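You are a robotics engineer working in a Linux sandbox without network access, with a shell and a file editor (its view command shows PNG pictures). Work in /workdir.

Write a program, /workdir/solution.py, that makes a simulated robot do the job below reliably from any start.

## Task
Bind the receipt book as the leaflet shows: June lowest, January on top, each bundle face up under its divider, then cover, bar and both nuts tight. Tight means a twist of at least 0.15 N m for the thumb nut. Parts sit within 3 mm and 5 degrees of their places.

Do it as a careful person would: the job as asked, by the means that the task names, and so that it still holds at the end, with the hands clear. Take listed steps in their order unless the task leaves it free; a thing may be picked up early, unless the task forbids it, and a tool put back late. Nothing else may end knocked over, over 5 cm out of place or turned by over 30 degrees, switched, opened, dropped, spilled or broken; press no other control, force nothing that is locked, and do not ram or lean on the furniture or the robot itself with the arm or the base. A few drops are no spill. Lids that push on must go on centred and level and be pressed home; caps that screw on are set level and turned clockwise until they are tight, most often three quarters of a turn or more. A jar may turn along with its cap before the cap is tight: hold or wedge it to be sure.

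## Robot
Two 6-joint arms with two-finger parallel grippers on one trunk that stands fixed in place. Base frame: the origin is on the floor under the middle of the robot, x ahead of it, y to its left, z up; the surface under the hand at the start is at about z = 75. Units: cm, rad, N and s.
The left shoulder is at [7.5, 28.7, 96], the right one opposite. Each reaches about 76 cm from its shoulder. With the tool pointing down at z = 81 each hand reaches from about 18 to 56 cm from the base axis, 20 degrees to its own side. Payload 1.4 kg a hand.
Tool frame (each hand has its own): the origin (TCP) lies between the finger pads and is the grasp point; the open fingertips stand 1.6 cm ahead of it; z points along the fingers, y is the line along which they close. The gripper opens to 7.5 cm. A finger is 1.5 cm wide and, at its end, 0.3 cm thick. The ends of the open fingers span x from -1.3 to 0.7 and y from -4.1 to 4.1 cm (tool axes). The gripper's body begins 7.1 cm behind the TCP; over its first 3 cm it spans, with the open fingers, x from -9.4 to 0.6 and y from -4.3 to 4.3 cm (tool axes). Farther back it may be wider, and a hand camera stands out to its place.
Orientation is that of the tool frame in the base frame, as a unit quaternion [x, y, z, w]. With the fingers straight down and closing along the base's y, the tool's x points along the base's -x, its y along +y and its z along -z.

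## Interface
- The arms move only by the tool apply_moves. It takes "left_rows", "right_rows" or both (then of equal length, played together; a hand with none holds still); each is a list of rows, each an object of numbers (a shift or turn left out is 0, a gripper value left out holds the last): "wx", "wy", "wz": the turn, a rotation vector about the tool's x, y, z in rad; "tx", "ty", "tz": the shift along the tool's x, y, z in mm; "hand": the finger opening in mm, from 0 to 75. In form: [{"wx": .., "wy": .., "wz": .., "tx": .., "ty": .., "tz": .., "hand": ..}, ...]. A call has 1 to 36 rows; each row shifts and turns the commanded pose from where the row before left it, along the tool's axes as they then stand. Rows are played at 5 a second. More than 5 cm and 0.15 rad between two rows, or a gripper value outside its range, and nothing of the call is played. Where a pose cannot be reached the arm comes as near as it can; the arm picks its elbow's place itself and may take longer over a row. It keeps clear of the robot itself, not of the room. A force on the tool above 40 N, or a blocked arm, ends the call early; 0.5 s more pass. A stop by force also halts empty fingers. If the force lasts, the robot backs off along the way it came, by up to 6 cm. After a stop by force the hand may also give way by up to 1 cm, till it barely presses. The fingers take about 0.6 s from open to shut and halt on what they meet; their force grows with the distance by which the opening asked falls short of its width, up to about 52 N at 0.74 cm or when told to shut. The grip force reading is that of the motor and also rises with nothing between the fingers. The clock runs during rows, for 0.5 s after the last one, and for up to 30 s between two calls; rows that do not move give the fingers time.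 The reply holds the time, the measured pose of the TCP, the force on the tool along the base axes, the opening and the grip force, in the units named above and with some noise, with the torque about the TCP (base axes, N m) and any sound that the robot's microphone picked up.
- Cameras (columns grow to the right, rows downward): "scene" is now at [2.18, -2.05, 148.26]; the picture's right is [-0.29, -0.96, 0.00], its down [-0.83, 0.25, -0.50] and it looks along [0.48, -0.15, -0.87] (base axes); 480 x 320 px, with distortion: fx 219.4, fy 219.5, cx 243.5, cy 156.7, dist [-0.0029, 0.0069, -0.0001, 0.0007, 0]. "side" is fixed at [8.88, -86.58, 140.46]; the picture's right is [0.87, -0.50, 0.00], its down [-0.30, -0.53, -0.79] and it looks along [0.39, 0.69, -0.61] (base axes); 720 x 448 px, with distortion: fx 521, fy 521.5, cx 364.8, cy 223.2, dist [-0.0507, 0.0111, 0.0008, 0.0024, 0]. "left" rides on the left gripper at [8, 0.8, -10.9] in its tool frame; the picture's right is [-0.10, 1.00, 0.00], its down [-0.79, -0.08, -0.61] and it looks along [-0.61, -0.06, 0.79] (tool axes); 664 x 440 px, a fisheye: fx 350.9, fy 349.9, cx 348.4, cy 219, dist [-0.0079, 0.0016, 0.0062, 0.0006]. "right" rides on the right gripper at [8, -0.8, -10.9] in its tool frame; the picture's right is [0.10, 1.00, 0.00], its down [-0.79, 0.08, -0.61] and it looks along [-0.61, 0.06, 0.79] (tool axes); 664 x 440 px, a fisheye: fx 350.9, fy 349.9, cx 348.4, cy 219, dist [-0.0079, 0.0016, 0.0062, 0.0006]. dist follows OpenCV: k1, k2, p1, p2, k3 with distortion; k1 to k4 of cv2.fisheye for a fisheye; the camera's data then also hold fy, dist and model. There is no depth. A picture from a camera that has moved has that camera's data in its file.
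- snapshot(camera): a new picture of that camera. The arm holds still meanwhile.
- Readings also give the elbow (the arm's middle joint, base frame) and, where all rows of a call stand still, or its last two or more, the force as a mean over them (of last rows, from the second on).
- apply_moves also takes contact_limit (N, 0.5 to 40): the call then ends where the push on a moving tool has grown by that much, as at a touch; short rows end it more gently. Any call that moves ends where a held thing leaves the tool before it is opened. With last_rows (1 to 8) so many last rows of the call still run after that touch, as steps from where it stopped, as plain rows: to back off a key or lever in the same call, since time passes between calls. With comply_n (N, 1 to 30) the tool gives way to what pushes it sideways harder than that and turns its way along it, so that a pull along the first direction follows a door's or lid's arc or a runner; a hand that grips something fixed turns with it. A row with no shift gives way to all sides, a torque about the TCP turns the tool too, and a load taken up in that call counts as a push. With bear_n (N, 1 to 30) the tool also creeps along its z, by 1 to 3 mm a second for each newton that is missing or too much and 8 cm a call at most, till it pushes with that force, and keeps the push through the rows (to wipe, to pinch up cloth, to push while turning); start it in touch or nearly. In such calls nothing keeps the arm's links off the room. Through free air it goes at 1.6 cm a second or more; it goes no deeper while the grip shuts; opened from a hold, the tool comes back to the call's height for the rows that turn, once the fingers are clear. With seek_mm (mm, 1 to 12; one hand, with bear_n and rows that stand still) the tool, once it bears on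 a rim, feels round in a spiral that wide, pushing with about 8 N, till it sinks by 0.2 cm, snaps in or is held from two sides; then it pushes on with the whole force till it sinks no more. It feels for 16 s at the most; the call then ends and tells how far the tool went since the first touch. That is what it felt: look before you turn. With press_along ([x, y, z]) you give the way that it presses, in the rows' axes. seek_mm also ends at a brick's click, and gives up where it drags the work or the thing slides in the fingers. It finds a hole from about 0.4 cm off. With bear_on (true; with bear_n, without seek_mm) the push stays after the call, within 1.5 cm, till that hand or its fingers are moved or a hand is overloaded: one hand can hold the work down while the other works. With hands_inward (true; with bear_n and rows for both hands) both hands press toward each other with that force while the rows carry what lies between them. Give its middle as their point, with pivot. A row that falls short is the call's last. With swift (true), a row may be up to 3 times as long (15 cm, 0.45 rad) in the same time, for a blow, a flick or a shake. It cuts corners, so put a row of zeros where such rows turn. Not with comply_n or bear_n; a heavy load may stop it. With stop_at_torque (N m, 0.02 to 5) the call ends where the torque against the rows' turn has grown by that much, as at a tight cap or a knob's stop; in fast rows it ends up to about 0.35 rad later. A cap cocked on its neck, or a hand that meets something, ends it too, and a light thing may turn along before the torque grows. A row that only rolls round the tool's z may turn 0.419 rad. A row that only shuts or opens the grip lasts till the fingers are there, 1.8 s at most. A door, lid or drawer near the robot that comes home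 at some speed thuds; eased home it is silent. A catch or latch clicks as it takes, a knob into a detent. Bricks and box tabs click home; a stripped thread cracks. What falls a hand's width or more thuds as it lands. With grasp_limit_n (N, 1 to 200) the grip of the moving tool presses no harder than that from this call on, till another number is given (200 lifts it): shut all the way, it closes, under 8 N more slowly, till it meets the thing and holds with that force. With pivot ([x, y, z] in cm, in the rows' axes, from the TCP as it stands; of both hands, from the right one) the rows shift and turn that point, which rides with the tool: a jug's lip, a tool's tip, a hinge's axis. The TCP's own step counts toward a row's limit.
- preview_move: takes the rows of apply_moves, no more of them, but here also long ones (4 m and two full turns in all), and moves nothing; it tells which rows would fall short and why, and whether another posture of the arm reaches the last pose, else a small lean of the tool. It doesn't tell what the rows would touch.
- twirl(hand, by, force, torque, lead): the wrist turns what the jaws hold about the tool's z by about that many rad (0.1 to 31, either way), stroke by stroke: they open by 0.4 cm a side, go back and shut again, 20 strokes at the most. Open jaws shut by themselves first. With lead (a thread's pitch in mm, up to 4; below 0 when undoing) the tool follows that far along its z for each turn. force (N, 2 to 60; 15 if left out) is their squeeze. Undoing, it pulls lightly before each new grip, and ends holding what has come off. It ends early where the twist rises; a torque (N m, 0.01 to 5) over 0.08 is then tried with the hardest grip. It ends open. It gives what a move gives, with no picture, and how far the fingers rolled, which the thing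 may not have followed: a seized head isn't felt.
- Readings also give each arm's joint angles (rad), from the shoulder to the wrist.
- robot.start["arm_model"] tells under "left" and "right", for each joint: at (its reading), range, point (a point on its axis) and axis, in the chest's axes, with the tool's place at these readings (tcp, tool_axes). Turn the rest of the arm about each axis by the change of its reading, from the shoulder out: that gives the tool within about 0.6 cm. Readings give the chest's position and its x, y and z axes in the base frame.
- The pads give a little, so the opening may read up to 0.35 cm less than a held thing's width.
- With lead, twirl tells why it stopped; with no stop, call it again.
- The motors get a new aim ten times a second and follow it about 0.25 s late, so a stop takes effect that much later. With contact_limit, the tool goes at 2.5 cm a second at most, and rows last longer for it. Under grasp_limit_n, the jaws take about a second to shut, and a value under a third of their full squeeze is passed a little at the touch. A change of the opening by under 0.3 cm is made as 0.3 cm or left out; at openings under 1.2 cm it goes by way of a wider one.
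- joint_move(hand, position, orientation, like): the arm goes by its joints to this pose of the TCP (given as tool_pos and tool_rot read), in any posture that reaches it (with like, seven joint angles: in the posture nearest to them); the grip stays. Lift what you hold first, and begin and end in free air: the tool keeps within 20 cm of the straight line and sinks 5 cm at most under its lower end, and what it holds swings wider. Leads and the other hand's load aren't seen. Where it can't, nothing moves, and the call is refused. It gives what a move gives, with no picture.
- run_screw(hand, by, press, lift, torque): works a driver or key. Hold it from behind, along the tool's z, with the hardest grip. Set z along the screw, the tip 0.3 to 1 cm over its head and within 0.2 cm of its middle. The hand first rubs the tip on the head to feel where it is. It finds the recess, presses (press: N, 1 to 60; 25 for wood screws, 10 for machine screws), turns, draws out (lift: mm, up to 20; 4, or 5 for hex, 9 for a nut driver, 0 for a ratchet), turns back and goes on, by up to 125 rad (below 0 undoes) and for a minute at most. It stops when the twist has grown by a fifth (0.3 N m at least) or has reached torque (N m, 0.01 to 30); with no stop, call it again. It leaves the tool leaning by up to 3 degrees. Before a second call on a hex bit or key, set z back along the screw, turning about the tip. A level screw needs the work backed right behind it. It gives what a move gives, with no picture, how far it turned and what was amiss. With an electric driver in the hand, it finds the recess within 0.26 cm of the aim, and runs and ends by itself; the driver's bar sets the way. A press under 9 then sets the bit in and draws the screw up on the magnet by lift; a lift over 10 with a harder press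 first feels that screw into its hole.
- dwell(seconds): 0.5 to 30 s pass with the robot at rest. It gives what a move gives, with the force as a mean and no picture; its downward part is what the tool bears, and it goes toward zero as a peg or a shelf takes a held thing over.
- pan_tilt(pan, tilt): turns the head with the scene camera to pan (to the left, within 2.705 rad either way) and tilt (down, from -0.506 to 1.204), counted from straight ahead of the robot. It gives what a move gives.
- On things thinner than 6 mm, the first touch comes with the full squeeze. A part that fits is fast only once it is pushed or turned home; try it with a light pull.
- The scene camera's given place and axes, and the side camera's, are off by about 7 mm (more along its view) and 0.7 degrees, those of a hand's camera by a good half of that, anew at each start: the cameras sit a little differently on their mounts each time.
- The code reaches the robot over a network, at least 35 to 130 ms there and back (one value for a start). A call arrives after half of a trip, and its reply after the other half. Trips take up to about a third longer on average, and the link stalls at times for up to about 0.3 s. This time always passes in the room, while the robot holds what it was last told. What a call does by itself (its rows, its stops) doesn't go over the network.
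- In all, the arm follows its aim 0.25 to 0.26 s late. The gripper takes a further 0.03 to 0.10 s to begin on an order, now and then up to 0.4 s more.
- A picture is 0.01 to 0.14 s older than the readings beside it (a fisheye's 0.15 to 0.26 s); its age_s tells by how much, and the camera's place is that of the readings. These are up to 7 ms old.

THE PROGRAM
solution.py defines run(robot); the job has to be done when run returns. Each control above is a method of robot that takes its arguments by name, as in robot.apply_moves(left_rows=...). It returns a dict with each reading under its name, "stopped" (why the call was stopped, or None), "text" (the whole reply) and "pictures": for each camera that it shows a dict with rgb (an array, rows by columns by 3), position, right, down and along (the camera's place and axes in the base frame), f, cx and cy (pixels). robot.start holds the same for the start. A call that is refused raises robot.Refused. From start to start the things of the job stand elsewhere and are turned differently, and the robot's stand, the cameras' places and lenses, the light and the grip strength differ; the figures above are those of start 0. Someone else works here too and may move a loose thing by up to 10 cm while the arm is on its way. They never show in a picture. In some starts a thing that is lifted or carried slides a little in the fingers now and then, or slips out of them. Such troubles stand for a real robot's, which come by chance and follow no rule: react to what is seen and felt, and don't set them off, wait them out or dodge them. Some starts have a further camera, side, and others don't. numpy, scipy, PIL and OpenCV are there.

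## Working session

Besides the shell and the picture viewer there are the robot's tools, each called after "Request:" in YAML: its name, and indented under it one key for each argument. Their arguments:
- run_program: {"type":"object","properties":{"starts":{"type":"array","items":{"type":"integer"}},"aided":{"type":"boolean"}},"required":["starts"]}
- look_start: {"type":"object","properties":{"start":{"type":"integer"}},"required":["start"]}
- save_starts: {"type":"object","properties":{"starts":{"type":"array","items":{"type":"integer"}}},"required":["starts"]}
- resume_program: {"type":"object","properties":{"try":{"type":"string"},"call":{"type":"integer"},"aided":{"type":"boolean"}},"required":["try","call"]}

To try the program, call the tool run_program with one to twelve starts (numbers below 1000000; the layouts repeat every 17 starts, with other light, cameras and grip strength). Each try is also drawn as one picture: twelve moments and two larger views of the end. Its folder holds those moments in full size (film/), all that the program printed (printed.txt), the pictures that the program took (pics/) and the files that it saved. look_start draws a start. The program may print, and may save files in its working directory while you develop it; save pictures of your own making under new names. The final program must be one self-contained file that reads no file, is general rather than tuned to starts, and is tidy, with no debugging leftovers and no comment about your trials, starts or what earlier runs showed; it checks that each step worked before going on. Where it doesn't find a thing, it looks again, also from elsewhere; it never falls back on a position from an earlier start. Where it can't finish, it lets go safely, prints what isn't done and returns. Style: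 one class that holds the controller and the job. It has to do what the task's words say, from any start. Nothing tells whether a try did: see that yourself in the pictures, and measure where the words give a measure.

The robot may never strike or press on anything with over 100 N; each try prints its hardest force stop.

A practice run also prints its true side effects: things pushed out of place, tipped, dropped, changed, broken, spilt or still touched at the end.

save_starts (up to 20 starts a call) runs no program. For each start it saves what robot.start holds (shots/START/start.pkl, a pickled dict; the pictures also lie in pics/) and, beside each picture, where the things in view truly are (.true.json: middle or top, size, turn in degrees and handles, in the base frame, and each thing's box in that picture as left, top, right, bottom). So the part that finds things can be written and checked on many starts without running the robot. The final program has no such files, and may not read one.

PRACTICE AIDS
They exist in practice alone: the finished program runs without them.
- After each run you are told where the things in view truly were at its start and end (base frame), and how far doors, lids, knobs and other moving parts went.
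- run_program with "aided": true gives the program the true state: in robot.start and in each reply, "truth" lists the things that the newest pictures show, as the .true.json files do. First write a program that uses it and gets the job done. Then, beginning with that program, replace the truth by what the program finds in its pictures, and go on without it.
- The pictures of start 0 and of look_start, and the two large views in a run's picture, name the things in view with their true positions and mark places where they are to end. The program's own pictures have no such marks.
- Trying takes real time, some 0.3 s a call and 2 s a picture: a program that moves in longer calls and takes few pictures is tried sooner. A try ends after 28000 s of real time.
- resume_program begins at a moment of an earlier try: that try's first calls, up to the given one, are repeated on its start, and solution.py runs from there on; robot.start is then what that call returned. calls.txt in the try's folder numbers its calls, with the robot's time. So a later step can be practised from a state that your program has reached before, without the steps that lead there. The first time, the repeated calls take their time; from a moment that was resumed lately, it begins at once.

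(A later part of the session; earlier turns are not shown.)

```bash
cd /workdir; cat src/d_job.py
```

```text
    def recognise(self, view, thing, found):
        """Whether what was found is this very thing, and face up."""
        if not found or thing.kind == "bar":
            return bool(found) and shows_a_hole(view, found.pose)
        rivals = {*FACES, "board"} - {t.name for t in [thing, *self.stack[:-1]]}
        # In doubt, a sheet is the one that is known to lie there.
        known = [t for t in self.things.values() if t.name in FACES and not t.lost]
        there = [t.name for t in known if apart(t.pose, found.pose) < 3]
        best = max(likeness(view, found.pose, name) + (0.1 if name in there else -0.1) for name in rivals)
        return likeness(view, found.pose, thing.name) > max(best, 0.2)

    def sweep(self, view, thing, under):
        """What may be the thing in a whole view, however it is turned, if it lies at about this height."""
        around = looked_at(view, under + SIZE[thing.kind][2])
        if thing.kind == "nut":
            others = [t.pose for t in self.things.values() if t.kind == "nut" and t is not thing]
            # The book's yellow and orange dividers look brassy too.
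            end = -6.8 if under > RISER else 7.0
            book = carry(self.things["board"].pose, list(product((-8.3, end), (-3.4, 3.4), (0, self.stack_height()))))
            for guess in detect(without(view, [book]), "brass", around, 20, [0.0], 5):
                if guess.score > 0.55 and all(apart(guess.pose, other) > 2 for other in others):
                    found = locate_nut([view], guess.pose) or Record(pose=guess.pose, quality=0.45)
                    if found.quality + guess.score / 2 > 0.88:
                        yield Record(pose=found.pose, quality=found.quality + guess.score / 2)
            return
        turns = 0.05 * np.arange(-31, 32) if thing.kind == "bar" else 0.07 * np.arange(-45, 45)
        nearby = np.add.outer([0] if thing.kind == "bar" else [0, np.pi], 0.08 * np.arange(-2, 3)).ravel()
        for guess in detect(view, thing.kind, around, 20, turns, 12):
            poses = [sloped.pose for roll in (0, 0.3, -0.3, 0.55, -0.55)
                     for sloped in detect(view, thing.kind, guess.pose @ rolled(roll), 2.5, nearby, 1)]
            found = best_fit(view, thing.kind, poses, LOOSE, [(9, 5, 3, 2)], 0.62)
            if found and found.seen > 0.7 and self.recognise(view, thing, found):
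                outlined = found.quality > 0.72 and found.worst > 0.4
                if outlined or thing.name in FACES and likeness(view, found.pose, thing.name) > 0.65:
                    yield found

    def search(self, thing, heights=None):
        """Looks for a thing where it last was, then over the whole desk; heights are what it may lie on."""
        low = [TRAY] if thing.kind == "nut" else [DESK + 0.3, RISER, RISER + 1.2]
        heights = heights or low + [BOOK + self.stack_height()]
        x, y = self.things["board"].pose[:2, 3]
        leaflet = x + 19
        side = 1 if thing.kind in ("nut", "bundle") else -1
        places = [(x + dx, y + side * dy) for dy in (36, 26, 16, 7, 0, 48, -7, -16, -26, -36, -48)
                  for dx in (-10, 0, 10, -18) if x + dx > 22]
        if thing.pose is not None:
            last = thing.pose[:2, 3]
            places = [last] + sorted(places, key=lambda place: norm(place - last))
        for above in (overhead(*place) for place in places):
            view = self.look_from(self.arm_near(above), above)
            finds = [found for under in heights for found in self.sweep(view, thing, under)
                     if found.pose[0, 3] < leaflet and sum(apart(found.pose, d) < 2 for d in thing.decoys) < 2]
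            for found in sorted(finds, key=lambda found: -found.quality):
                thing.pose = found.pose
                if thing.kind != "nut" or found.quality > 1.25 or self.inspect_nut(view.arm, thing):
                    thing.lost = False
                    return
                thing.decoys.append(found.pose)
        raise LookupError(f"the {thing.name} was not found")

    # ------------------------------------------------------------ taking and putting

    def stack_height(self):
        return sum(SIZE[thing.kind][2] for thing in self.stack if thing.kind != "nut")

    def ground(self, points, thing):
        """For each point, how high the book, the trays and all parts but this thing stand there."""
        book = self.things["board"].pose
        tops = [(book @ at(-0.6), SIZE["board"]), (book @ at(-0.5, z=self.stack_height()), (14.6, 6.0))]
        tops += [(book @ at(x, y, POST_HEIGHT + 1.2), (2, 2)) for x, y in POSTS]
        tops += [top for riser in self.risers for top in ((riser, (10, 3.6)), (level(riser, TRAY), (17, 8.8)))]
        tops += [(t.pose, SIZE[t.kind]) for t in self.things.values() if not (t is thing or t.lost or t in self.stack)]
        heights = np.full(len(points), DESK)
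        for pose, size in tops:
            inside = (2 * abs(carry(inv(level(pose)), points)[:, :2]) < size[:2]).all(1)
            heights[inside] = np.maximum(heights[inside], pose[2, 3])
        return heights

    def grasp_pose(self, thing, pose, grip):
        """The tool's pose for this grip; on a sloping part it is rolled so that both fingers get near the ground."""
        slope, half = np.arcsin(pose[2, 1]), SIZE[thing.kind][1] / 2
        if thing.kind == "nut" or abs(slope) < 0.04:
            return pose @ grip
        tracks = [(0, side * (half + out), FINGERTIP) for side in (-1, 1) for out in (0.2, 1.0)]
        rise = np.diff(self.ground(carry(pose @ grip, tracks), thing).reshape(2, 2).max(1))[0] * grip[1, 1]
        low_edge = at(y=-half * np.sign(slope))
        return pose @ low_edge @ rolled(np.clip(rise / half / 2 - slope, -0.13, 0.13)) @ inv(low_edge) @ grip

    def gets_at(self, thing, tool, shut=False):
        """Whether the hand gets far enough down toward this pose to work on the thing, without meeting another."""
        points = carry(tool, hand_points(0.0 if shut else opening_for(thing.kind)))
        spare = 0.55 if shut or thing.kind in ("bundle", "nut") else 1.0
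        off_posts = clear_of_posts(at(z=0.4) @ inv(self.things["board"].pose) @ tool)
        return off_posts and (points[:, 2] + spare > self.ground(points, thing)).all()

    def ways_to_carry(self, thing, source, target, awkward):
        """The arms and grips that take the thing from source to target; after a miss, at another place on it."""
        kind = thing.kind
        shifts = np.roll([0, 0.7, -0.7, 4.5] if kind == "bar" else [0, 1.5, -2.0, 3.0], -thing.misses)
        shifts = [*shifts, -3.2, -4.6, 5.0] if awkward and target[2, 3] < BOOK + POST_HEIGHT else shifts[:2]
        choices = [(0, [0]), (0, [0.7, -0.7, 1.4, -1.4])] if kind == "nut" else [(s, [0, np.pi]) for s in shifts]
        arms = sorted(self.arms, key=lambda arm: apart(arm.base, source))
        for (shift, yaws), lean, arm in product(choices, LEANS, arms):
            for grip in (grip_for(kind, lean, shift, yaw) for yaw in yaws):
                start, end = self.grasp_pose(thing, facing(arm, kind, source), grip), facing(arm, kind, target) @ grip
                if self.gets_at(thing, start) and reaches(arm, end, start, at(z=3) @ start):
                    if awkward or self.has_room(start, kind):
                        yield arm, grip

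    def has_room(self, tool, kind):
        return clear_of_book(inv(self.things["board"].pose) @ tool, gap=opening_for(kind))

    def way_to_book(self, thing, source, awkward):
        """As above for the book. Only an awkward way leans the hand far or uses up the arm's reach."""
        hover = self.things["board"].pose @ on_posts(thing, POST_HEIGHT + 1.0)
        for arm, grip in self.ways_to_carry(thing, source, hover, awkward):
            if awkward or lean_of(grip) < 0.39 and reaches(arm, at(0.7) @ facing(arm, thing.kind, hover) @ grip):
                return arm, grip
        return None

    def spots_for(self, thing):
        """Free places near the book where the thing can be laid down and taken again."""
        book, spots = self.things["board"].pose, self.risers
        desk = [level(book @ at(-16, y), DESK) for y in (0, 2, -2)]
        if thing.kind == "bar":
            spots = [between(a, b, 0.5) @ at(yaw=np.pi / 2) for a, b in combinations(spots, 2) if apart(a, b) < 9]
        spots = sorted(spots, key=lambda spot: apart(spot, book @ at(-8)))
        spots = desk + spots if thing.kind == "nut" else spots + desk
        farthest = 21 if thing.kind == "bar" else 15
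        return [spot @ at(z=SIZE[thing.kind][2]) for spot in spots if abs(spot[1, 3]) < farthest
                and not any(in_the_way(spot, thing.kind, t) for t in self.things.values())]

    def plan(self, thing):
        """The arm, grip and spot for the thing's next move: to the book, or to a spot from which that works.

        There is none for a fallen nut, nor where the fingers can't get round the thing or have missed it twice running.
        """
        if has_fallen(thing) or thing.misses % 3 == 2 and tilt_of(thing.pose) > 0.04:
            return None
        moves = list(product((False, True), [None] + self.spots_for(thing)))
        by_the_book = in_the_way(self.things["board"].pose, "board", thing)
        if by_the_book or tilt_of(thing.pose) > 0.1 or self.covers_another(thing):
            moves.sort(key=lambda move: move[1] is None)
        for awkward, spot in moves:
            way = self.way_to_book(thing, thing.pose if spot is None else spot, awkward)
            if way and spot is None:
                return *way, None
            for arm, grip in self.ways_to_carry(thing, thing.pose, spot, awkward) if way else []:
                if self.has_room(facing(arm, thing.kind, spot) @ grip, thing.kind):
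                    return arm, grip, facing(arm, thing.kind, spot)
        return None

    def tipping_place(self, arm):
        """A free spot in front, turned so that the hand can lean far both ways over it."""
        spots = [spot for spot in self.risers if (inv(self.things["board"].pose) @ spot)[0, 3] < -5]
        spots.sort(key=lambda spot: abs(apart(arm.base, spot) - 33))
        for spot, heading in product(spots, [1.25, -1.25, 1.0, -1.0, 1.45, -1.45, 0.75, -0.75]):
            place = at(*spot[:3, 3], heading)
            tools = [place @ tool_at(z=z, lean=lean) @ at(z=-1) for z, lean in product((0.7, 4.6), (-0.73, 0.73))]
            if self.arm_near(place) is arm and reaches(arm, *tools) and all(self.has_room(t, "nut") for t in tools):
                return place
        raise LookupError("there is no room to set a fallen nut upright")

    def way_to_right(self, arm, nut):
        """The grip and the spot, if any, for a fallen nut that leave it as nearly upright as one move can."""
        place, ways = self.tipping_place(arm), []
        for grip in pinches(nut.pose):
            tool, lean = nut.pose @ grip, lean_of(grip)
            rest = np.sign(lean) * np.pi / 2 * np.ceil((abs(lean) - 1.1) / (np.pi / 2))
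            last = np.clip(lean - rest, -0.7, 0.7)
            cost = abs(lean - last) + 5 * abs(tool[2, 1]) + 0.5 * tool[2, 2] + 10 * (not self.has_room(tool, "nut"))
            ways.append((cost, grip, place @ pitched(lean - last) @ at(yaw=-yaw_of(grip))))
        for _, grip, spot in sorted(ways, key=lambda way: way[0]):
            path = [at(z=4) @ between(nut.pose, spot, share) @ grip for share in (0, 0.3, 0.6)]
            if self.gets_at(nut, nut.pose @ grip) and reaches(arm, nut.pose @ grip, *path):
                return grip, at(z=middle_height(spot)) @ spot
        return None

    def slides_for(self, thing):
        """Where fingertips may start, and their path, to slide a thing out before the book, or else up its slope."""
        (x, y), (length, width, thickness) = (thing.pose - self.things["board"].pose)[:2, 3], SIZE[thing.kind]
        downhill = thing.pose[:2, 2] + [0.01, 0]
        path = np.linspace((0, 0), -3.2 * downhill / norm(downhill), 3)
        if abs(y) < 11:
            back, down = min(0, -17.5 - x), DESK + thickness - thing.pose[2, 3]
            path = [*np.linspace((0, 0, 0), (back, 0, 0), 12), (back, -0.35 * y, down / 2), (back, -0.7 * y, down)]
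            far_end = 0.5 / max(abs(thing.pose[0, :2]) / (length, width))
            for share in (0.03, 0.12, -0.12) if back < -3 and thing.kind != "nut" else ():
                behind = thing.pose[None, :3, 3] + (far_end + 1.5, share * width * np.sign(y), 0)
                behind[:, 2] = self.ground(behind, thing)
                if carry(inv(thing.pose), behind)[0, 2] < -0.1:
                    yield behind[0], path[:-2]
        top = at(z=1.2 * np.sin(tilt_of(thing.pose)) + 0.6 * abs(thing.pose[2, 2]) if thing.kind == "nut" else 0)
        for share in (0, 0.25, -0.25):
            yield carry(top @ thing.pose, [share * length, 0, 0]), path

    def way_to_slide(self, thing):
        """The arm and the tool's path that push a thing from behind or, failing that, drag it by its top."""
        book, ways = self.things["board"].pose, []
        _, y, z = (thing.pose - book)[:3, 3]
        for (spot, path), roll, lean, arm in product(self.slides_for(thing), (0, 0.3, 0.55), (0.1, -0.2, 0.4, 0.55),
                                                     self.arms):
            touch = tool_at(*spot, lean=lean, roll=roll * np.sign(y)) @ at(z=-FINGERTIP)
            tools = takewhile(lambda tool: self.gets_at(thing, tool, shut=True), [at(*step) @ touch for step in path])
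            tools = list(takewhile(lambda tool: reaches(arm, tool, at(z=-0.7) @ tool), tools))
            ways.append((len(tools) / len(path), arm, tools))
            if len(tools) == len(path):
                break
        _, arm, tools = max(ways, key=lambda way: way[0])
        posts = carry(inv(thing.pose) @ book, np.c_[POSTS, [z, z]])
        if len(tools) < 2 or (2 * abs(posts) < (*SIZE[thing.kind][:2], 1.6)).all(1).any():
            raise LookupError(f"the {thing.name} is out of reach")
        return arm, tools

    def covers_another(self, thing):
        """Whether this sheet lies so squarely on another that a grip would take both."""
        others = [t.pose for t in self.things.values() if t.name in FACES and t is not thing and t not in self.stack]
        return thing.name in FACES and any((abs((inv(thing.pose) @ pose)[:2, 3]) < [8, 2]).all() for pose in others)

    def inspect(self, arm, thing, grip):
        """Tells whether the thing lies about where it is expected, and measures it."""
        if thing.kind == "nut":
            return self.inspect_nut(arm, thing)
        close = at(z=5.0) @ level(thing.pose) @ grip
        for goal, shift in ((close, at()), (close, at(2, 2, 3)), (overhead(*thing.pose[:2, 3]), at())):
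            view = self.look_from(arm, goal, shift)
            found = locate(view, thing.kind, thing.pose, 1.5, ROUGH if tilt_of(thing.pose) < 0.01 else LOOSE)
            if self.recognise(view, thing, found):
                flat = best_fit(view, thing.kind, [level(found.pose)], ROUGH, least=found.quality - 0.03) or found
< truncated lines 231-364 >
...  board.pose = level(top.pose @ inv(seat), BOOK)
            height = max(POST_HEIGHT + 2.7, self.stack_height() + 5.5)
            above = shift @ board.pose @ tool_at(z=height, lean=np.clip(lean, -0.2, 0.25))
            if self.see_book(arm, self.look_from(arm, above)):
                return
        raise RuntimeError("the book is not as it was left")

    def thread(self, arm, on_tips):
        """Brings the held thing over the posts and a little way down them; on_tips is its pose as it meets them."""
        thing = arm.holds

        def over_tips(height, x=0.0, y=0.0):
            return at(x, y, height) @ on_tips @ arm.grip

        def depth():
            return (over_tips(0) - self.tool(arm))[2, 3]

        for _ in range(6):
            peck = np.array(PECKS[thing.pecks % len(PECKS)])
            (x, y), thing.pecks = arm.trim + peck, thing.pecks + 1
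            self.sink(arm, over_tips(0.35, x, y), 0.9, 0.07)
            self.note(arm, 'hover', x, y)  #D
            self.move(arm, over_tips(-1.0, x, y), pace=0.2, free=False)
            self.note(arm, 'down', x, y)  #D
            if thing.kind == "nut" and depth() < 0.3:
                arm.grip = at(z=-depth()) @ arm.grip
                self.look_at_held(arm)
            for radius in (0.13, 0.26):
                if depth() < 0.45:
                    ring = [*arc(x, y, 0, radius, count=8)[[*range(8), 0], :2], (x, y)]
                    self.move(arm, *[over_tips(-1.0, *place) for place in ring], pace=0.15, free=False)
                    self.note(arm, 'stirred', x, y)  #D
            if depth() > 0.45:
                arm.trim, thing.pecks = arm.trim + peck / 3, 0
                return
            self.move(arm, over_tips(1.5), pace=1.0, free=False)
            self.look_at_held(arm)
            # A part that the posts have pushed askew between the pads would soon spring out.
            if abs(arm.grip[2, 1]) > 0.06:
                break
        thing.misses += 1
        raise RuntimeError(f"the {thing.name} did not go onto the posts")

    def lay_on_stack(self, arm):
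        """Threads the held part, checks that the posts stand through it and lets it down."""
        thing, book, height = arm.holds, self.things["board"].pose, self.stack_height()

        def down_to(underside):
            return book @ on_posts(thing, underside) @ arm.grip

        self.travel(arm, down_to(POST_HEIGHT + 1.5))
        self.look_at_held(arm)
        self.thread(arm, book @ on_posts(thing, POST_HEIGHT))
        self.move(arm, down_to(max(POST_HEIGHT - 1.7, height + 0.5)), pace=0.4, free=False)
        view = self.look_at_held(arm, 0.64)
        holes = carry(inv(book) @ thing.pose @ inv(on_posts(thing, 0)), np.c_[POSTS, [0, 0]])[:, 2].max()
        posts = self.fit_posts(view, book, min(holes + SIZE[thing.kind][2], POST_HEIGHT - 0.5),
                               (0.15, 0.15, 0.1, 0.002, 0.002, 0.02))
        log('   threaded %.2f' % (holes - POST_HEIGHT), 'posts q %.2f' % posts.quality, show(inv(book) @ posts.pose))  #D
        if holes > POST_HEIGHT - 0.45 or posts.quality < 0.3:
            thing.misses += 1
            raise RuntimeError(f"the {thing.name} is not on both posts")
        tips = carry(arm.grip, [(x, y, FINGERTIP) for x in (-0.5, 0.6) for y in (-arm.gap / 2, arm.gap / 2)])
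        under = height + max(0.05, 0.1 - tips[:, 2].min() - SIZE[thing.kind][2])
        while not clear_of_posts(on_posts(thing, under) @ arm.grip):
            under += 0.1
        if holes - under > 1.5:
            self.move(arm, down_to(under + 0.7), pace=0.6)
        self.move(arm, down_to(under), pace=0.4, free=False)
        self.open(arm, SIZE[thing.kind][1] + 1.4)
        self.stack.append(thing)
        self.move(arm, down_to(max(under + 2.0, POST_HEIGHT + 0.8)), pace=1.5)
        self.look_at_book(arm, lean_of(arm.grip))

    # ------------------------------------------------------------ the nuts

    def set_nut(self, arm):
        """Sets the held nut on its post and leaves it there, down at the thread."""
        nut, book = arm.holds, self.things["board"].pose
        tip = facing(arm, "nut", book @ on_posts(nut, POST_HEIGHT))
        low, high = turning_range(arm, tip, arm.grip)
        tip = tip @ at(yaw=np.clip(-yaw_of(tip @ arm.grip), low, high))
        self.travel(arm, at(z=1.6) @ tip @ arm.grip)
        post = self.fit_posts(self.look_at_held(arm, spreads=(HELD_NUT, AT_HEIGHT)), book, self.stack_height() + 0.1,
                              (0.1, 0.1, 0.01, 0.001, 0.001, 0.001), [int(nut.name == "far nut")])
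        log('   tip q %.2f' % post.quality, show(inv(book) @ post.pose))  #D
        if post.quality < 0.3:
            raise RuntimeError("the post is not where it was")
        self.thread(arm, tip)
        self.open(arm, opening_for("nut"))
        self.stack.append(nut)

    def way_to_turn(self, axis):
        """The arm, its grip on a nut and the turns at which each stroke starts and ends."""
        ways = []
        for arm, lean in product(self.arms, LEANS):
            grip = grip_for("nut", lean)
            low, high = turning_range(arm, facing(arm, "nut", axis), grip)
            sweep = min(high - low, 2.1)
            start = np.clip(sweep / 2, low + sweep, high)
            if sweep > 0.55:
                merit = sweep - 2 * abs(lean - 0.22) - 0.02 * apart(arm.base, axis)
                ways.append((merit, arm, grip, start, start - sweep))
        if not ways:
            raise LookupError("a post is out of reach")
        return max(ways, key=lambda way: way[0])[1:]

    def stroke(self, arm, nut, grip, start, end, final):
        """Turns the nut clockwise, bearing down so that the book stays put; tells whether the twist stopped it."""
        press, spin, torque = (15, 0.02, 0.3) if final else (8, 0.09, 0.12)
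        push = press * self.things["board"].pose[:3, :3] @ [0, -0.1, -1]

        def held(turn):
            return nut.pose @ at(yaw=turn) @ grip

        def turned():
            return yaw_of(inv(nut.pose) @ self.tool(arm))

        if final:
            start, end = (start + end) / 2 + 0.3, (start + end) / 2 - 0.3
        self.move(arm, *map(held, np.linspace(turned(), start, 12)), spin=0.125)
        self.note2(arm, nut, grip, 'open')  #D
        self.play(arm, self.rows_to(arm, [held(start)]) + [{"hand": 0.0}], False, grasp_limit_n=200)
        if abs(arm.gap - SIZE["nut"][1]) > 0.5:
            raise RuntimeError(f"the fingers missed the {nut.name}")
        rows = [row for share in (0.5, 1) for row in self.rows_to(arm, [held(start)], push=share * push)]
        self.play(arm, rows, False)
        self.note2(arm, nut, grip, 'pressed')  #D
        rows = self.rows_to(arm, [held(turn) for turn in np.linspace(start, end, 12)], 1.0, spin, push)
        stopped = self.play(arm, rows, False, stop_at_torque=torque)
        self.note2(arm, nut, grip, 'turned')  #D
        self.play(arm, self.rows_to(arm, [held(turned())]) + [{"hand": 10 * opening_for("nut")}], False)
        self.open(arm, opening_for("nut"))
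        return "torque" in str(stopped)

    def reach_for_nut(self, nut):
        """Brings the open fingers round a nut on its post."""
        for _ in range(2):
            seat = self.things["board"].pose @ on_posts(nut, self.stack_height())
            arm, grip, start, end = self.way_to_turn(seat)
            log('== turn', nut.name, arm.side, 'lean %.0f' % np.degrees(lean_of(grip)), start, end)  #D
            nut.pose = seat
            if self.inspect(arm, nut, grip) and tilt_of(nut.pose) < 0.1:
                nut.pose = level(nut.pose, min(seat[2, 3], nut.pose[2, 3] + 0.2))
                self.open(arm, opening_for("nut"))
                self.move(arm, at(z=2.5) @ nut.pose @ grip, nut.pose @ grip, pace=1.0)
                return arm, grip, start, end
            self.look_at_book(arm, lean_of(grip))
        self.stack.remove(nut)
        nut.lost = True
        raise RuntimeError(f"the {nut.name} is not on its post")

    def tighten(self, nut):
        """Runs the nut down till it resists, then till it stands the full twist; tells whether it had to be turned."""
        snug = nut.name in self.done
        arm, grip, start, end = self.reach_for_nut(nut)
        self.book_seen_by = None
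        for count in range(int(70 / (start - end))):
            stopped = self.stroke(arm, nut, grip, start, end, snug)
            if stopped and snug:
                self.move(arm, at(z=4) @ self.tool(arm), pace=1.0)
                return count > 0
            snug = stopped
        raise LookupError(f"the {nut.name} does not get tight")

    # ------------------------------------------------------------ the job

    def find_again(self, arm, thing, grip=None):
        """Measures the thing from close by, or else searches for it; tells whether it lay as expected."""
        expected = thing.pose = facing(arm, thing.kind, thing.pose)
        if not self.inspect(arm, thing, grip):
            thing.decoys.append(expected)
            self.search(thing)
            return False
        return norm(vector_of(inv(expected) @ thing.pose) / [1, 1, 1, 0.3, 0.3, 0.3]) < 1.3

    def slide(self, thing):
        """Slides a thing to a better place with the shut fingers, which press down lightly, and finds it there."""
        arm, tools = self.way_to_slide(thing)
        log('== slide', thing.name, arm.side, len(tools), 'from', (inv(self.things['board'].pose) @ thing.pose)[:3, 3], tools[0][:3, 2], (tools[-1] - tools[0])[:3, 3])  #D
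        self.make_room(arm)
        self.open(arm, 0.0)
        self.travel(arm, at(z=3.0) @ tools[0])
        self.sink(arm, at(z=1.0) @ tools[0], 1.2, 0.3)
        self.move(arm, tools[0], pace=0.4, free=False)
        self.move(arm, tools[0], free=False, push=-4 * UP)
        self.move(arm, *tools, pace=0.6, free=False, push=-4 * UP)
        log('   slid', (self.tool(arm) - tools[0])[:3, 3], arm.force)  #D
        thing.pose, thing.misses = at(*(self.tool(arm) - tools[0])[:3, 3]) @ thing.pose, 0
        self.book_seen_by = None
        self.move(arm, at(z=4.0) @ self.tool(arm), pace=1.0, free=False)
        self.search(thing)

    def set_free(self, thing):
        """Turns a fallen nut toward upright, or slides a thing that the fingers can't get round."""
        arm = self.arm_near(thing.pose)
        if self.find_again(arm, thing, grip_for(thing.kind, 0.1, yaw=-yaw_of(thing.pose))):
            way = has_fallen(thing) and self.way_to_right(arm, thing)
            if way:
                grip, spot = way
                log('== right', arm.side, 'lean %.0f' % np.degrees(lean_of(grip)), (thing.pose @ grip)[2, :3], 'to tilt %.0f' % np.degrees(tilt_of(spot)))  #D
                self.pick(arm, thing, grip)
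                self.put_down(arm, spot)
            elif not self.plan(thing):
                self.slide(thing)

    def fetch(self, thing):
        """Takes the thing up with a hand that reaches the book, passing it on by way of a free spot if need be."""
        for _ in range(16):
            move = self.plan(thing)
            if not move:
                self.set_free(thing)
                continue
            arm, grip, spot = move
            log('==', thing.name, arm.side, 'lean %.0f' % np.degrees(np.arcsin(grip[0, 2])), 'relay' if spot is not None else '')  #D
            if spot is None and self.book_seen_by is not arm:
                self.look_at_book(arm, lean_of(grip))
            if not self.find_again(arm, thing, grip):
                continue
            tool = self.grasp_pose(thing, thing.pose, grip)
            if not (self.gets_at(thing, tool) and reaches(arm, tool)):
                thing.misses += tilt_of(thing.pose) > 0.04
                continue
            self.pick(arm, thing, grip)
            if spot is None:
                return arm
            self.put_down(arm, spot)
        raise RuntimeError(f"the {thing.name} could not be taken")

    def let_go(self):
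        """Gets both hands free and up; what a hand still holds goes back to where it came from."""
        for arm in self.arms:
            thing = arm.holds
            if thing:
                self.play(arm, [{}], False)
                thing.pose, thing.lost = self.tool(arm) @ inv(arm.grip), True
                if abs(arm.gap - SIZE[thing.kind][1]) < 0.6:
                    self.move(arm, at(z=max(0.5, CRUISE - self.tool(arm)[2, 3])) @ self.tool(arm), pace=0.6, free=False)
                    self.put_down(arm, thing.origin)
                    thing.lost = False
            self.open(arm)
            if self.tool(arm)[2, 3] < CRUISE - 1:
                self.move(arm, at(z=CRUISE - self.tool(arm)[2, 3]) @ self.tool(arm), pace=1.0, free=False)

    def is_seated(self, thing):
        """Whether a thing that got out of the fingers has come to lie in its place on the posts."""
        seat = self.things["board"].pose @ on_posts(thing, self.stack_height())
        allowed = [0.6, 0.4, 0.7, 0.06, 0.06, 0.8 / SIZE[thing.kind][0]]
        return (abs(vector_of(inv(seat) @ thing.pose)) < allowed).all()

    def add(self, name):
        """Puts a thing in its place, starting over when a step does not work; tells whether there was work to do."""
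        thing = self.things.setdefault(name, make_thing(name))
        for attempt in range(9):
            try:
                if attempt:
                    self.let_go()
                if thing.lost:
                    self.search(thing)
                    if self.is_seated(thing):
                        self.stack.append(thing)
                if thing not in self.stack:
                    (self.set_nut if thing.kind == "nut" else self.lay_on_stack)(self.fetch(thing))
                return thing.kind != "nut" or self.tighten(thing)
            except RuntimeError as trouble:
                log('TROUBLE', trouble)  #D
                print(f"Starting over with the {name}: {trouble}.")
                self.book_seen_by = None
        raise RuntimeError(f"the {name} could not be put in place")

    def do_job(self):
        try:
            self.survey()
            for name in ORDER:
                self.add(name)
                self.done.append(name)
            # The second nut squeezes the stack further, which may leave the first one slack.
            for name in 2 * NUTS:
                if not self.add(name):
                    break
        except (RuntimeError, LookupError, ValueError, self.robot.Refused) as trouble:
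            left = [name for name in ORDER if name not in self.done] or ["last check of the nuts"]
            print(f"Stopped: {trouble}. Not done: {', '.join(left)}.")
            with suppress(RuntimeError, self.robot.Refused):
                self.let_go()
        for arm in self.arms:
            with suppress(RuntimeError, self.robot.Refused):
                self.park(arm)


def run(robot):
    Binder(robot).do_job()
```

```bash
cd /workdir; sed -n 225,368p src/d_job.py
```

```text
        close = at(z=5.0) @ level(thing.pose) @ grip
        for goal, shift in ((close, at()), (close, at(2, 2, 3)), (overhead(*thing.pose[:2, 3]), at())):
            view = self.look_from(arm, goal, shift)
            found = locate(view, thing.kind, thing.pose, 1.5, ROUGH if tilt_of(thing.pose) < 0.01 else LOOSE)
            if self.recognise(view, thing, found):
                flat = best_fit(view, thing.kind, [level(found.pose)], ROUGH, least=found.quality - 0.03) or found
                thing.pose = level(flat.pose) if tilt_of(flat.pose) < 0.04 else found.pose
                for gap in carry(thing.pose, corners(thing.kind))[:, 2].min() - np.array([DESK, TRAY, RISER]):
                    if abs(gap) < (0.15 if tilt_of(thing.pose) < 0.04 else 0.38):
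                        thing.pose = slid_to(view, thing.pose, thing.pose[2, 3] - gap)
                return True
        return False

    def inspect_nut(self, arm, nut):
        """A nut is too small to tell its distance, so it is looked at from two sides; in glare, from two others."""
        place = at(*nut.pose[:3, 3], bearing(arm, nut.pose))
        lean = np.clip((apart(arm.base, place) - 36) / 45, 0, 0.5)
        for yaws in ((-0.3, 0.3), (0.6, 1.2), (-0.6, -1.2)):
            views = [self.look_from(arm, place @ tool_at(yaw=yaw, lean=lean) @ at(z=-6)) for yaw in yaws]
            found = locate_nut(views, place)
            self.dbg = found  #D
            if found:
                nut.pose = facing(arm, "nut", found.pose)
                return True
        return False

    def feel_face(self, arm, thing, goal):
        """Feels for the thing's face, then brings the open fingers down no deeper than it is thick."""
        depth = -carry(inv(thing.pose) @ goal, [0, 0, FINGERTIP])[2]
        self.open(arm, 2.5)
        self.sink(arm, at(z=depth + 0.6) @ goal, 1.2, 0.3)
        self.move(arm, at(z=depth - 0.5) @ goal, pace=0.3, free=False)
        bent = 0.012 * arm.force[2]
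        goal = at(z=(self.tool(arm) - goal)[2, 3] + bent - 0.65 * SIZE[thing.kind][2]) @ goal
        log('   felt', show(inv(thing.pose) @ self.tool(arm) @ at(z=FINGERTIP)), arm.force)  #D
        for _ in range(6):
            self.move(arm, at(z=1.2) @ goal, pace=0.5, free=False)
            self.open(arm, opening_for(thing.kind))
            for height in (0.8, 0.5, 0.3, 0.15, 0.08, 0.0, 0.0, 0.0, 0.0):
                if (self.tool(arm) - goal)[2, 3] > 0.03:
                    self.move(arm, at(z=height) @ goal, pace=0.2)
            log('   shallow', (self.tool(arm) - goal)[:3, 3])  #D
            if abs((self.tool(arm) - goal)[2, 3]) < 0.25 * SIZE[thing.kind][2]:
                break

    def pick(self, arm, thing, grip):
        goal, thing.origin = self.grasp_pose(thing, thing.pose, grip), thing.pose
        under = thing.pose[2, 3] - SIZE[thing.kind][2]
        raised = thing.name in FACES and tilt_of(thing.pose) < 0.04 and under > RISER - 0.3
        if raised and under < RISER + 0.3 and all(apart(thing.pose, riser) > 7 for riser in self.risers):
            self.risers.append(level(thing.pose, RISER))
        self.move(arm, at(z=3.2) @ goal, pace=1.5)
        if raised and (self.covers_another(thing) or thing.misses % 2):
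            self.feel_face(arm, thing, goal)
        else:
            self.open(arm, opening_for(thing.kind))
            self.sink(arm, at(z=1.3) @ goal, 1.2, 0.2)
            self.move(arm, goal, pace=0.5, free=False)
        self.shut(arm, GRIP_FORCE[thing.kind])
        arm.holds, arm.grip = thing, inv(thing.pose) @ at(z=(self.tool(arm) - goal)[2, 3]) @ goal
        if abs(arm.gap - SIZE[thing.kind][1]) > 0.6:
            thing.misses += 1
            raise RuntimeError(f"the fingers missed the {thing.name}")
        self.move(arm, at(z=4.0) @ goal, pace=1.0)

    def look_at_held(self, arm, enough=0.76, spreads=(AT_HEIGHT,)):
        """Measures how the thing sits in the fingers; spreads tell how well that is known of a nut."""
        view, thing, best = self.look(arm), arm.holds, None
        if thing.kind == "nut":
            trials = product([0], (0, 0.35, -0.35), spreads)
        else:
            trials = product([0, 0.1, -0.1, 0.2, -0.2, 0.35, -0.35], (0, 0.35, -0.35), [HELD])
        for pitch, rise, spread in trials:
            expected = self.tool(arm) @ inv(arm.grip) @ at(z=rise) @ pitched(pitch)
            found = locate(view, thing.kind, expected, 2.0, spread, 0.5)
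            if found and (not best or found.quality > best.quality + 0.05):
                best = found
            if best and (thing.kind == "nut" or best.quality > enough and best.worst > 0.2):
                break
        if not best:
            raise RuntimeError(f"the {thing.name} does not sit right in the fingers")
        self.dbg = best  #D
        thing.pose, arm.grip = best.pose, inv(best.pose) @ self.tool(arm)
        return view

    def put_down(self, arm, spot):
        thing = arm.holds
        self.travel(arm, at(z=3.0) @ spot @ arm.grip)
        if thing.kind != "nut":
            with suppress(RuntimeError):
                self.look_at_held(arm)
        self.sink(arm, at(z=0.7) @ spot @ arm.grip, 1.2, 0.2)
        self.move(arm, spot @ arm.grip, pace=0.5, free=False)
        self.open(arm, opening_for(thing.kind))
        thing.pose = spot
        self.move(arm, at(z=4.0) @ spot @ arm.grip, pace=1.5)

    # ------------------------------------------------------------ the book

    def fit_posts(self, view, book, above, spread, which=(0, 1)):
        """The book's pose by what shows of these posts above the given height."""
        groups = edges("posts", carry(inv(book), view.pose[:3, 3]))
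        shape = [(name, group[group[:, 2] > above]) for k, (name, group) in enumerate(groups)
                 if k // 2 in which and group[:, 2].max() > above]
        fits = [fit(view, shape, book @ at(x, y), spread, (3, 2), book) for x in (-0.1, 0.1) for y in (-0.12, 0, 0.12)]
        return max(fits, key=lambda f: f.quality + f.matched.mean() - 0.03 * f.strain)

    def top_of_book(self):
        """What the book shows from above, and its place in the book's frame."""
        top, barred = [self.things["board"], *self.stack[:len(FACES)]][-1], len(self.stack) > len(FACES)
        seat = at(z=self.stack_height() - barred * SIZE["bar"][2])
        kind = "barred" if barred else top.kind
        return Record(name=top.name, kind=kind, pose=self.things["board"].pose @ seat, decoys=[]), seat

    def see_book(self, arm, view):
        """Measures the book by its top part and the posts; tells whether both are as expected."""
        top, seat = self.top_of_book()
        found = locate(view, top.kind, top.pose, 4.0, ROUGH, 0.5)
        if not found or abs((found.pose - top.pose)[2, 3]) > 0.7 or tilt_of(found.pose) > 0.05:
            return False
        if found.quality < 0.66 and likeness(view, found.pose, top.name) < 0.45:
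            return False
        book = slid_to(view, level(found.pose), BOOK + seat[2, 3]) @ inv(seat)
        self.dbg = found, Record(quality=0, worst=0, pose=book)  #D
        if top.kind != "barred":
            posts = self.fit_posts(view, book, self.stack_height() + 0.1, (0.25, 0.2, 0.1, 0.001, 0.001, 0.015))
            self.dbg = found, posts  #D
            if posts.quality < 0.35:
                return False
            book = posts.pose
        self.things["board"].pose, self.book_seen_by = book, arm
        return True

    def look_at_book(self, arm, lean):
        board = self.things["board"]
        for attempt, shift in enumerate([at(-2.5), at(-4, 0, 3), at(-3, -2, 2)] * 2):
            if attempt == 3:
                top, seat = self.top_of_book()
                self.search(top, [top.pose[2, 3] - SIZE[top.kind][2]])
                board.pose = level(top.pose @ inv(seat), BOOK)
            height = max(POST_HEIGHT + 2.7, self.stack_height() + 5.5)
            above = shift @ board.pose @ tool_at(z=height, lean=np.clip(lean, -0.2, 0.25))
            if self.see_book(arm, self.look_from(arm, above)):
                return
```

```bash
cd /workdir; tail -120 runs/031_start141/calls.txt | cut -c1-200; ls runs/031_start141/pics | tail -60; cat tools/fr.py; cat tools/mont.py
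```

```text
934 1357.8 s apply_moves
935 1358.5 s apply_moves
936 1359.3 s apply_moves
937 1360.3 s apply_moves
938 1363.5 s apply_moves
939 1364.2 s apply_moves
940 1365.4 s apply_moves
941 1367.5 s apply_moves
942 1371.9 s apply_moves
943 1373.6 s apply_moves
944 1374.4 s apply_moves
945 1374.5 s snapshot
946 1377.9 s apply_moves
947 1380.3 s apply_moves
948 1381.0 s apply_moves
949 1381.1 s snapshot
950 1384.8 s apply_moves
951 1385.6 s apply_moves
952 1385.7 s snapshot
953 1387.7 s apply_moves
954 1388.4 s apply_moves
955 1388.5 s snapshot
956 1389.8 s apply_moves
957 1392.4 s apply_moves
958 1393.4 s apply_moves
959 1394.1 s apply_moves
960 1395.1 s apply_moves
961 1395.9 s apply_moves
962 1396.7 s apply_moves
963 1397.6 s apply_moves
964 1398.4 s apply_moves
965 1399.2 s apply_moves
966 1400.0 s apply_moves
967 1400.7 s apply_moves
968 1401.7 s apply_moves
969 1402.5 s apply_moves
970 1403.5 s apply_moves
971 1406.8 s apply_moves
972 1407.6 s apply_moves
973 1408.8 s apply_moves
974 1410.9 s apply_moves
975 1415.3 s apply_moves
976 1417.1 s apply_moves
977 1417.9 s apply_moves
978 1417.9 s snapshot
979 1421.6 s apply_moves
980 1422.4 s apply_moves
981 1422.4 s snapshot
982 1424.4 s apply_moves
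983 1425.2 s apply_moves
984 1425.3 s snapshot
985 1427.4 s apply_moves
986 1429.7 s apply_moves
987 1430.5 s apply_moves
988 1430.6 s snapshot
989 1434.2 s apply_moves
990 1435.0 s apply_moves
991 1435.1 s snapshot
992 1437.2 s apply_moves
993 1437.9 s apply_moves
994 1438.0 s snapshot
995 1439.5 s apply_moves
996 1442.2 s apply_moves
997 1443.0 s apply_moves
998 1443.8 s apply_moves
999 1444.5 s apply_moves
1000 1445.3 s apply_moves
1001 1446.1 s apply_moves
1002 1446.9 s apply_moves
1003 1447.7 s apply_moves
1004 1448.4 s apply_moves
1005 1449.2 s apply_moves
1006 1450.0 s apply_moves
1007 1450.8 s apply_moves
1008 1451.5 s apply_moves
1009 1452.5 s apply_moves
1010 1455.7 s apply_moves
1011 1456.5 s apply_moves
1012 1457.6 s apply_moves
1013 1459.6 s apply_moves
1014 1464.0 s apply_moves
1015 1465.8 s apply_moves
1016 1466.5 s apply_moves
1017 1466.6 s snapshot
1018 1471.7 s apply_moves
1019 1472.4 s apply_moves
1020 1472.5 s snapshot
1021 1474.5 s apply_moves
1022 1475.3 s apply_moves
1023 1475.3 s snapshot
1024 1477.5 s apply_moves
1025 1479.8 s apply_moves
1026 1480.6 s apply_moves
1027 1480.7 s snapshot
1028 1484.4 s apply_moves
1029 1485.2 s apply_moves
1030 1485.2 s snapshot
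1031 1487.2 s apply_moves
1032 1488.0 s apply_moves
1033 1488.1 s snapshot
1034 1489.4 s apply_moves
1035 1492.2 s apply_moves
1036 1493.1 s apply_moves
1037 1493.9 s apply_moves
1038 1494.7 s apply_moves
1039 1495.5 s apply_moves
1040 1496.2 s apply_moves
1041 1497.0 s apply_moves
1042 1497.8 s apply_moves
1043 1498.5 s apply_moves
1044 1499.3 s apply_moves
1045 1500.1 s apply_moves
1046 1500.9 s apply_moves
1047 1501.6 s apply_moves
1048 1502.4 s apply_moves
1049 1505.8 s apply_moves
1050 1506.5 s apply_moves
1051 1507.7 s apply_moves
1052 1509.7 s apply_moves
1053 1514.1 s apply_moves
675_right.json
675_right.png
685_right.json
685_right.png
688_right.json
688_right.png
802_left.json
802_left.png
805_left.json
805_left.png
808_left.json
808_left.png
823_left.json
823_left.png
826_left.json
826_left.png
829_left.json
829_left.png
832_left.json
832_left.png
835_left.json
835_left.png
840_right.json
840_right.png
843_right.json
843_right.png
846_right.json
846_right.png
869_left.json
869_left.png
873_right.json
873_right.png
876_right.json
876_right.png
879_right.json
879_right.png
903_left.json
903_left.png
907_right.json
907_right.png
910_right.json
910_right.png
913_right.json
913_right.png
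936_left.json
936_left.png
941_right.json
941_right.png
944_right.json
944_right.png
947_right.json
947_right.png
970_left.json
970_left.png
974_right.json
974_right.png
977_right.json
977_right.png
980_right.json
980_right.png
"""offline views for runs of the final build: b=binder(run); v=pic(b,run,n)"""
from ev import *
import json
def pics(run): return sorted((int(os.path.basename(f).split('_')[0]),f) for f in glob.glob('/workdir/runs/%s/pics/*.png'%run) if not os.path.basename(f).startswith('000'))
def pic(b,run,n,gap=7.5):
    f=dict(pics(run))[n]; arm=b.arms['right' in f]; v=make_view(dict(json.load(open(f[:-3]+'json')),rgb=cv2.imread(f)[...,::-1].copy()))
    a=solve_angles(arm,v.pose@inv(arm.mount),None,read_pose,-.01)[0]; arm.angles=a; arm.gap=gap; T=true_pose(arm,a)
    v.arm,v.angles,v.pose,v.tool,v.gap=arm,a,T@camera_mount(arm),T,gap
    return without(v,[carry(T,h) for h in gripper_hulls(gap)]+[PLATE])
def binder(run):
    b=Binder(Record(start=pickle.load(open('/workdir/shots/%s/start.pkl'%run.split('start')[1],'rb')))); f='/workdir/runs/%s/survey.pkl'%run
    if not os.path.exists(f):
        it=iter(pics(run)); b.move=b.open=b.make_room=lambda *a,**k:None; b.look=lambda arm:pic(b,run,next(it)[0])
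        G['LOG']=sys.stdout; G['W']=Record(n=0,t=0,truth={}); G['checkpoint']=lambda *a:None
        b.survey(); pickle.dump((b.arms,b.things),open(f,'wb'))
    b.arms,b.things=pickle.load(open(f,'rb')); return b
if __name__=='__main__':
    from multiprocessing import Pool
    def one(r): binder(r)
    Pool(2).map(one,sys.argv[1:])
import sys
from PIL import Image, ImageDraw
out=sys.argv[1]; nc=int(sys.argv[2]); sc=float(sys.argv[3]); fs=sys.argv[4:]
ims=[Image.open(f).convert('RGB') for f in fs]
w=int(max(i.width for i in ims)*sc);h=int(max(i.height for i in ims)*sc)
W=Image.new('RGB',(w*nc,h*((len(ims)+nc-1)//nc)))
for k,(i,f) in enumerate(zip(ims,fs)):
    i=i.resize((int(i.width*sc),int(i.height*sc)),Image.LANCZOS); ImageDraw.Draw(i).text((3,3),f.split('/')[-1],fill=(255,255,0))
    W.paste(i,(w*(k%nc),h*(k//nc)))
W.save(out)
```

View /workdir/runs/031_start141/film.png

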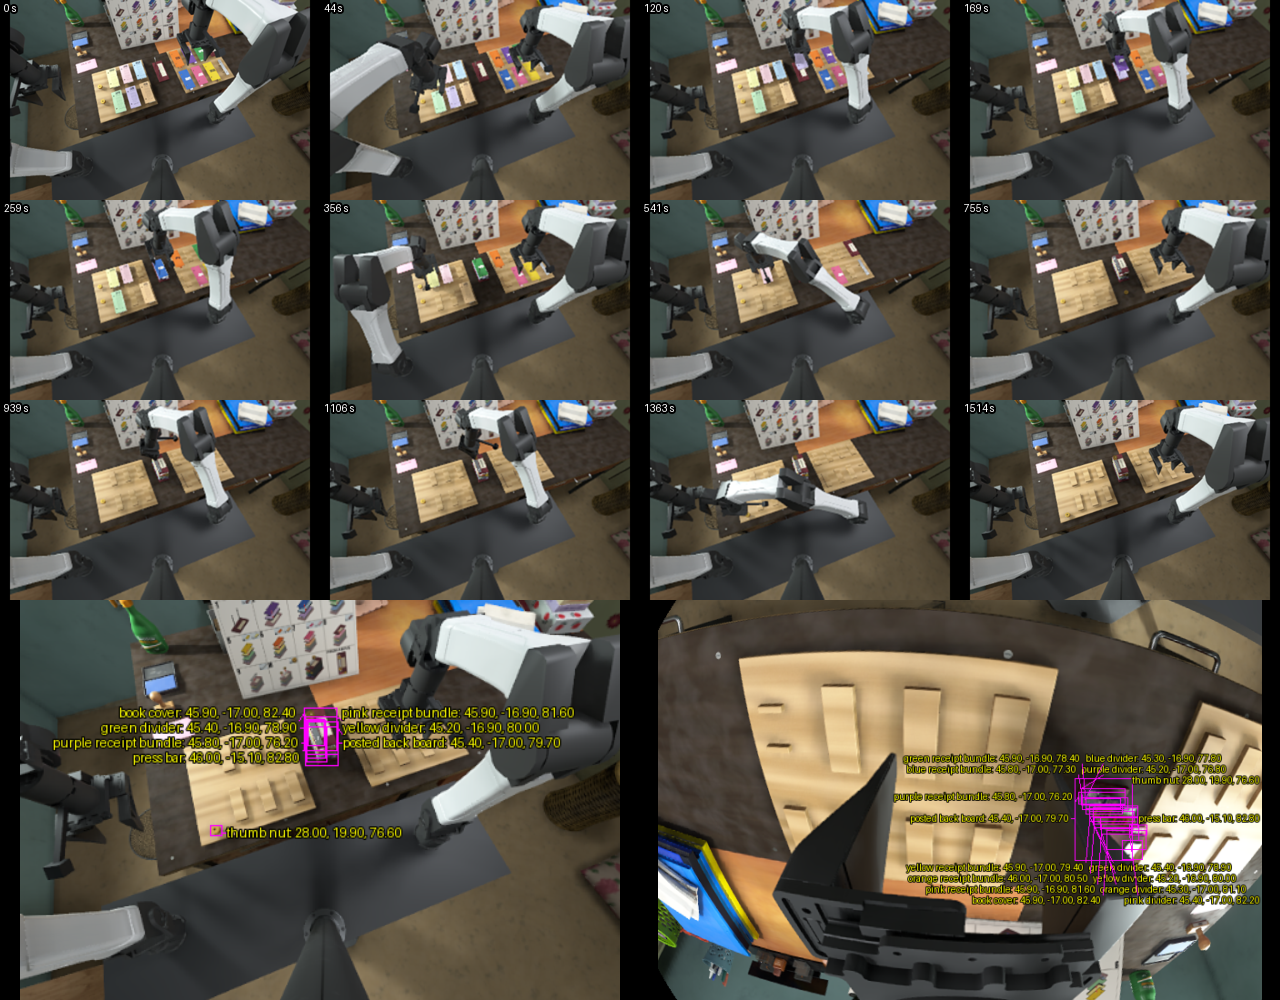

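Request:
save_starts:
  starts: [141]

```text
shots/141: start.pkl, pics/000_scene.true.json, pics/000_right.true.json, pics/000_left.true.json, pics/000_side.true.json
```

```bash
cd /workdir; ls runs/031_start141/pics/*.png | sed 's/.*\///' | sort -n | tail -62 | tr '\n' ' '; P=runs/031_start141/pics; python tools/mont.py v/m141.png 3 0.65 $P/802_left.png $P/805_left.png $P/808_left.png $P/823_left.png $P/826_left.png $P/829_left.png $P/832_left.png $P/835_left.png $P/840_right.png $P/843_right.png $P/846_right.png $P/869_left.png $P/873_right.png $P/876_right.png $P/879_right.png
```

```text
550_right.png 562_right.png 570_right.png 576_right.png 579_right.png 583_right.png 595_right.png 603_right.png 610_right.png 615_left.png 618_left.png 621_left.png 643_right.png 646_right.png 658_right.png 669_right.png 675_right.png 685_right.png 688_right.png 802_left.png 805_left.png 808_left.png 823_left.png 826_left.png 829_left.png 832_left.png 835_left.png 840_right.png 843_right.png 846_right.png 869_left.png 873_right.png 876_right.png 879_right.png 903_left.png 907_right.png 910_right.png 913_right.png 936_left.png 941_right.png 944_right.png 947_right.png 970_left.png 974_right.png 977_right.png 980_right.png 1004_left.png 1008_right.png 1011_right.png 1014_right.png 1037_left.png 1040_left.png 1043_left.png 1047_right.png 1050_right.png 1054_right.png 1077_left.png 1080_left.png 1083_left.png 1087_right.png 1090_right.png 1093_right.png 
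```

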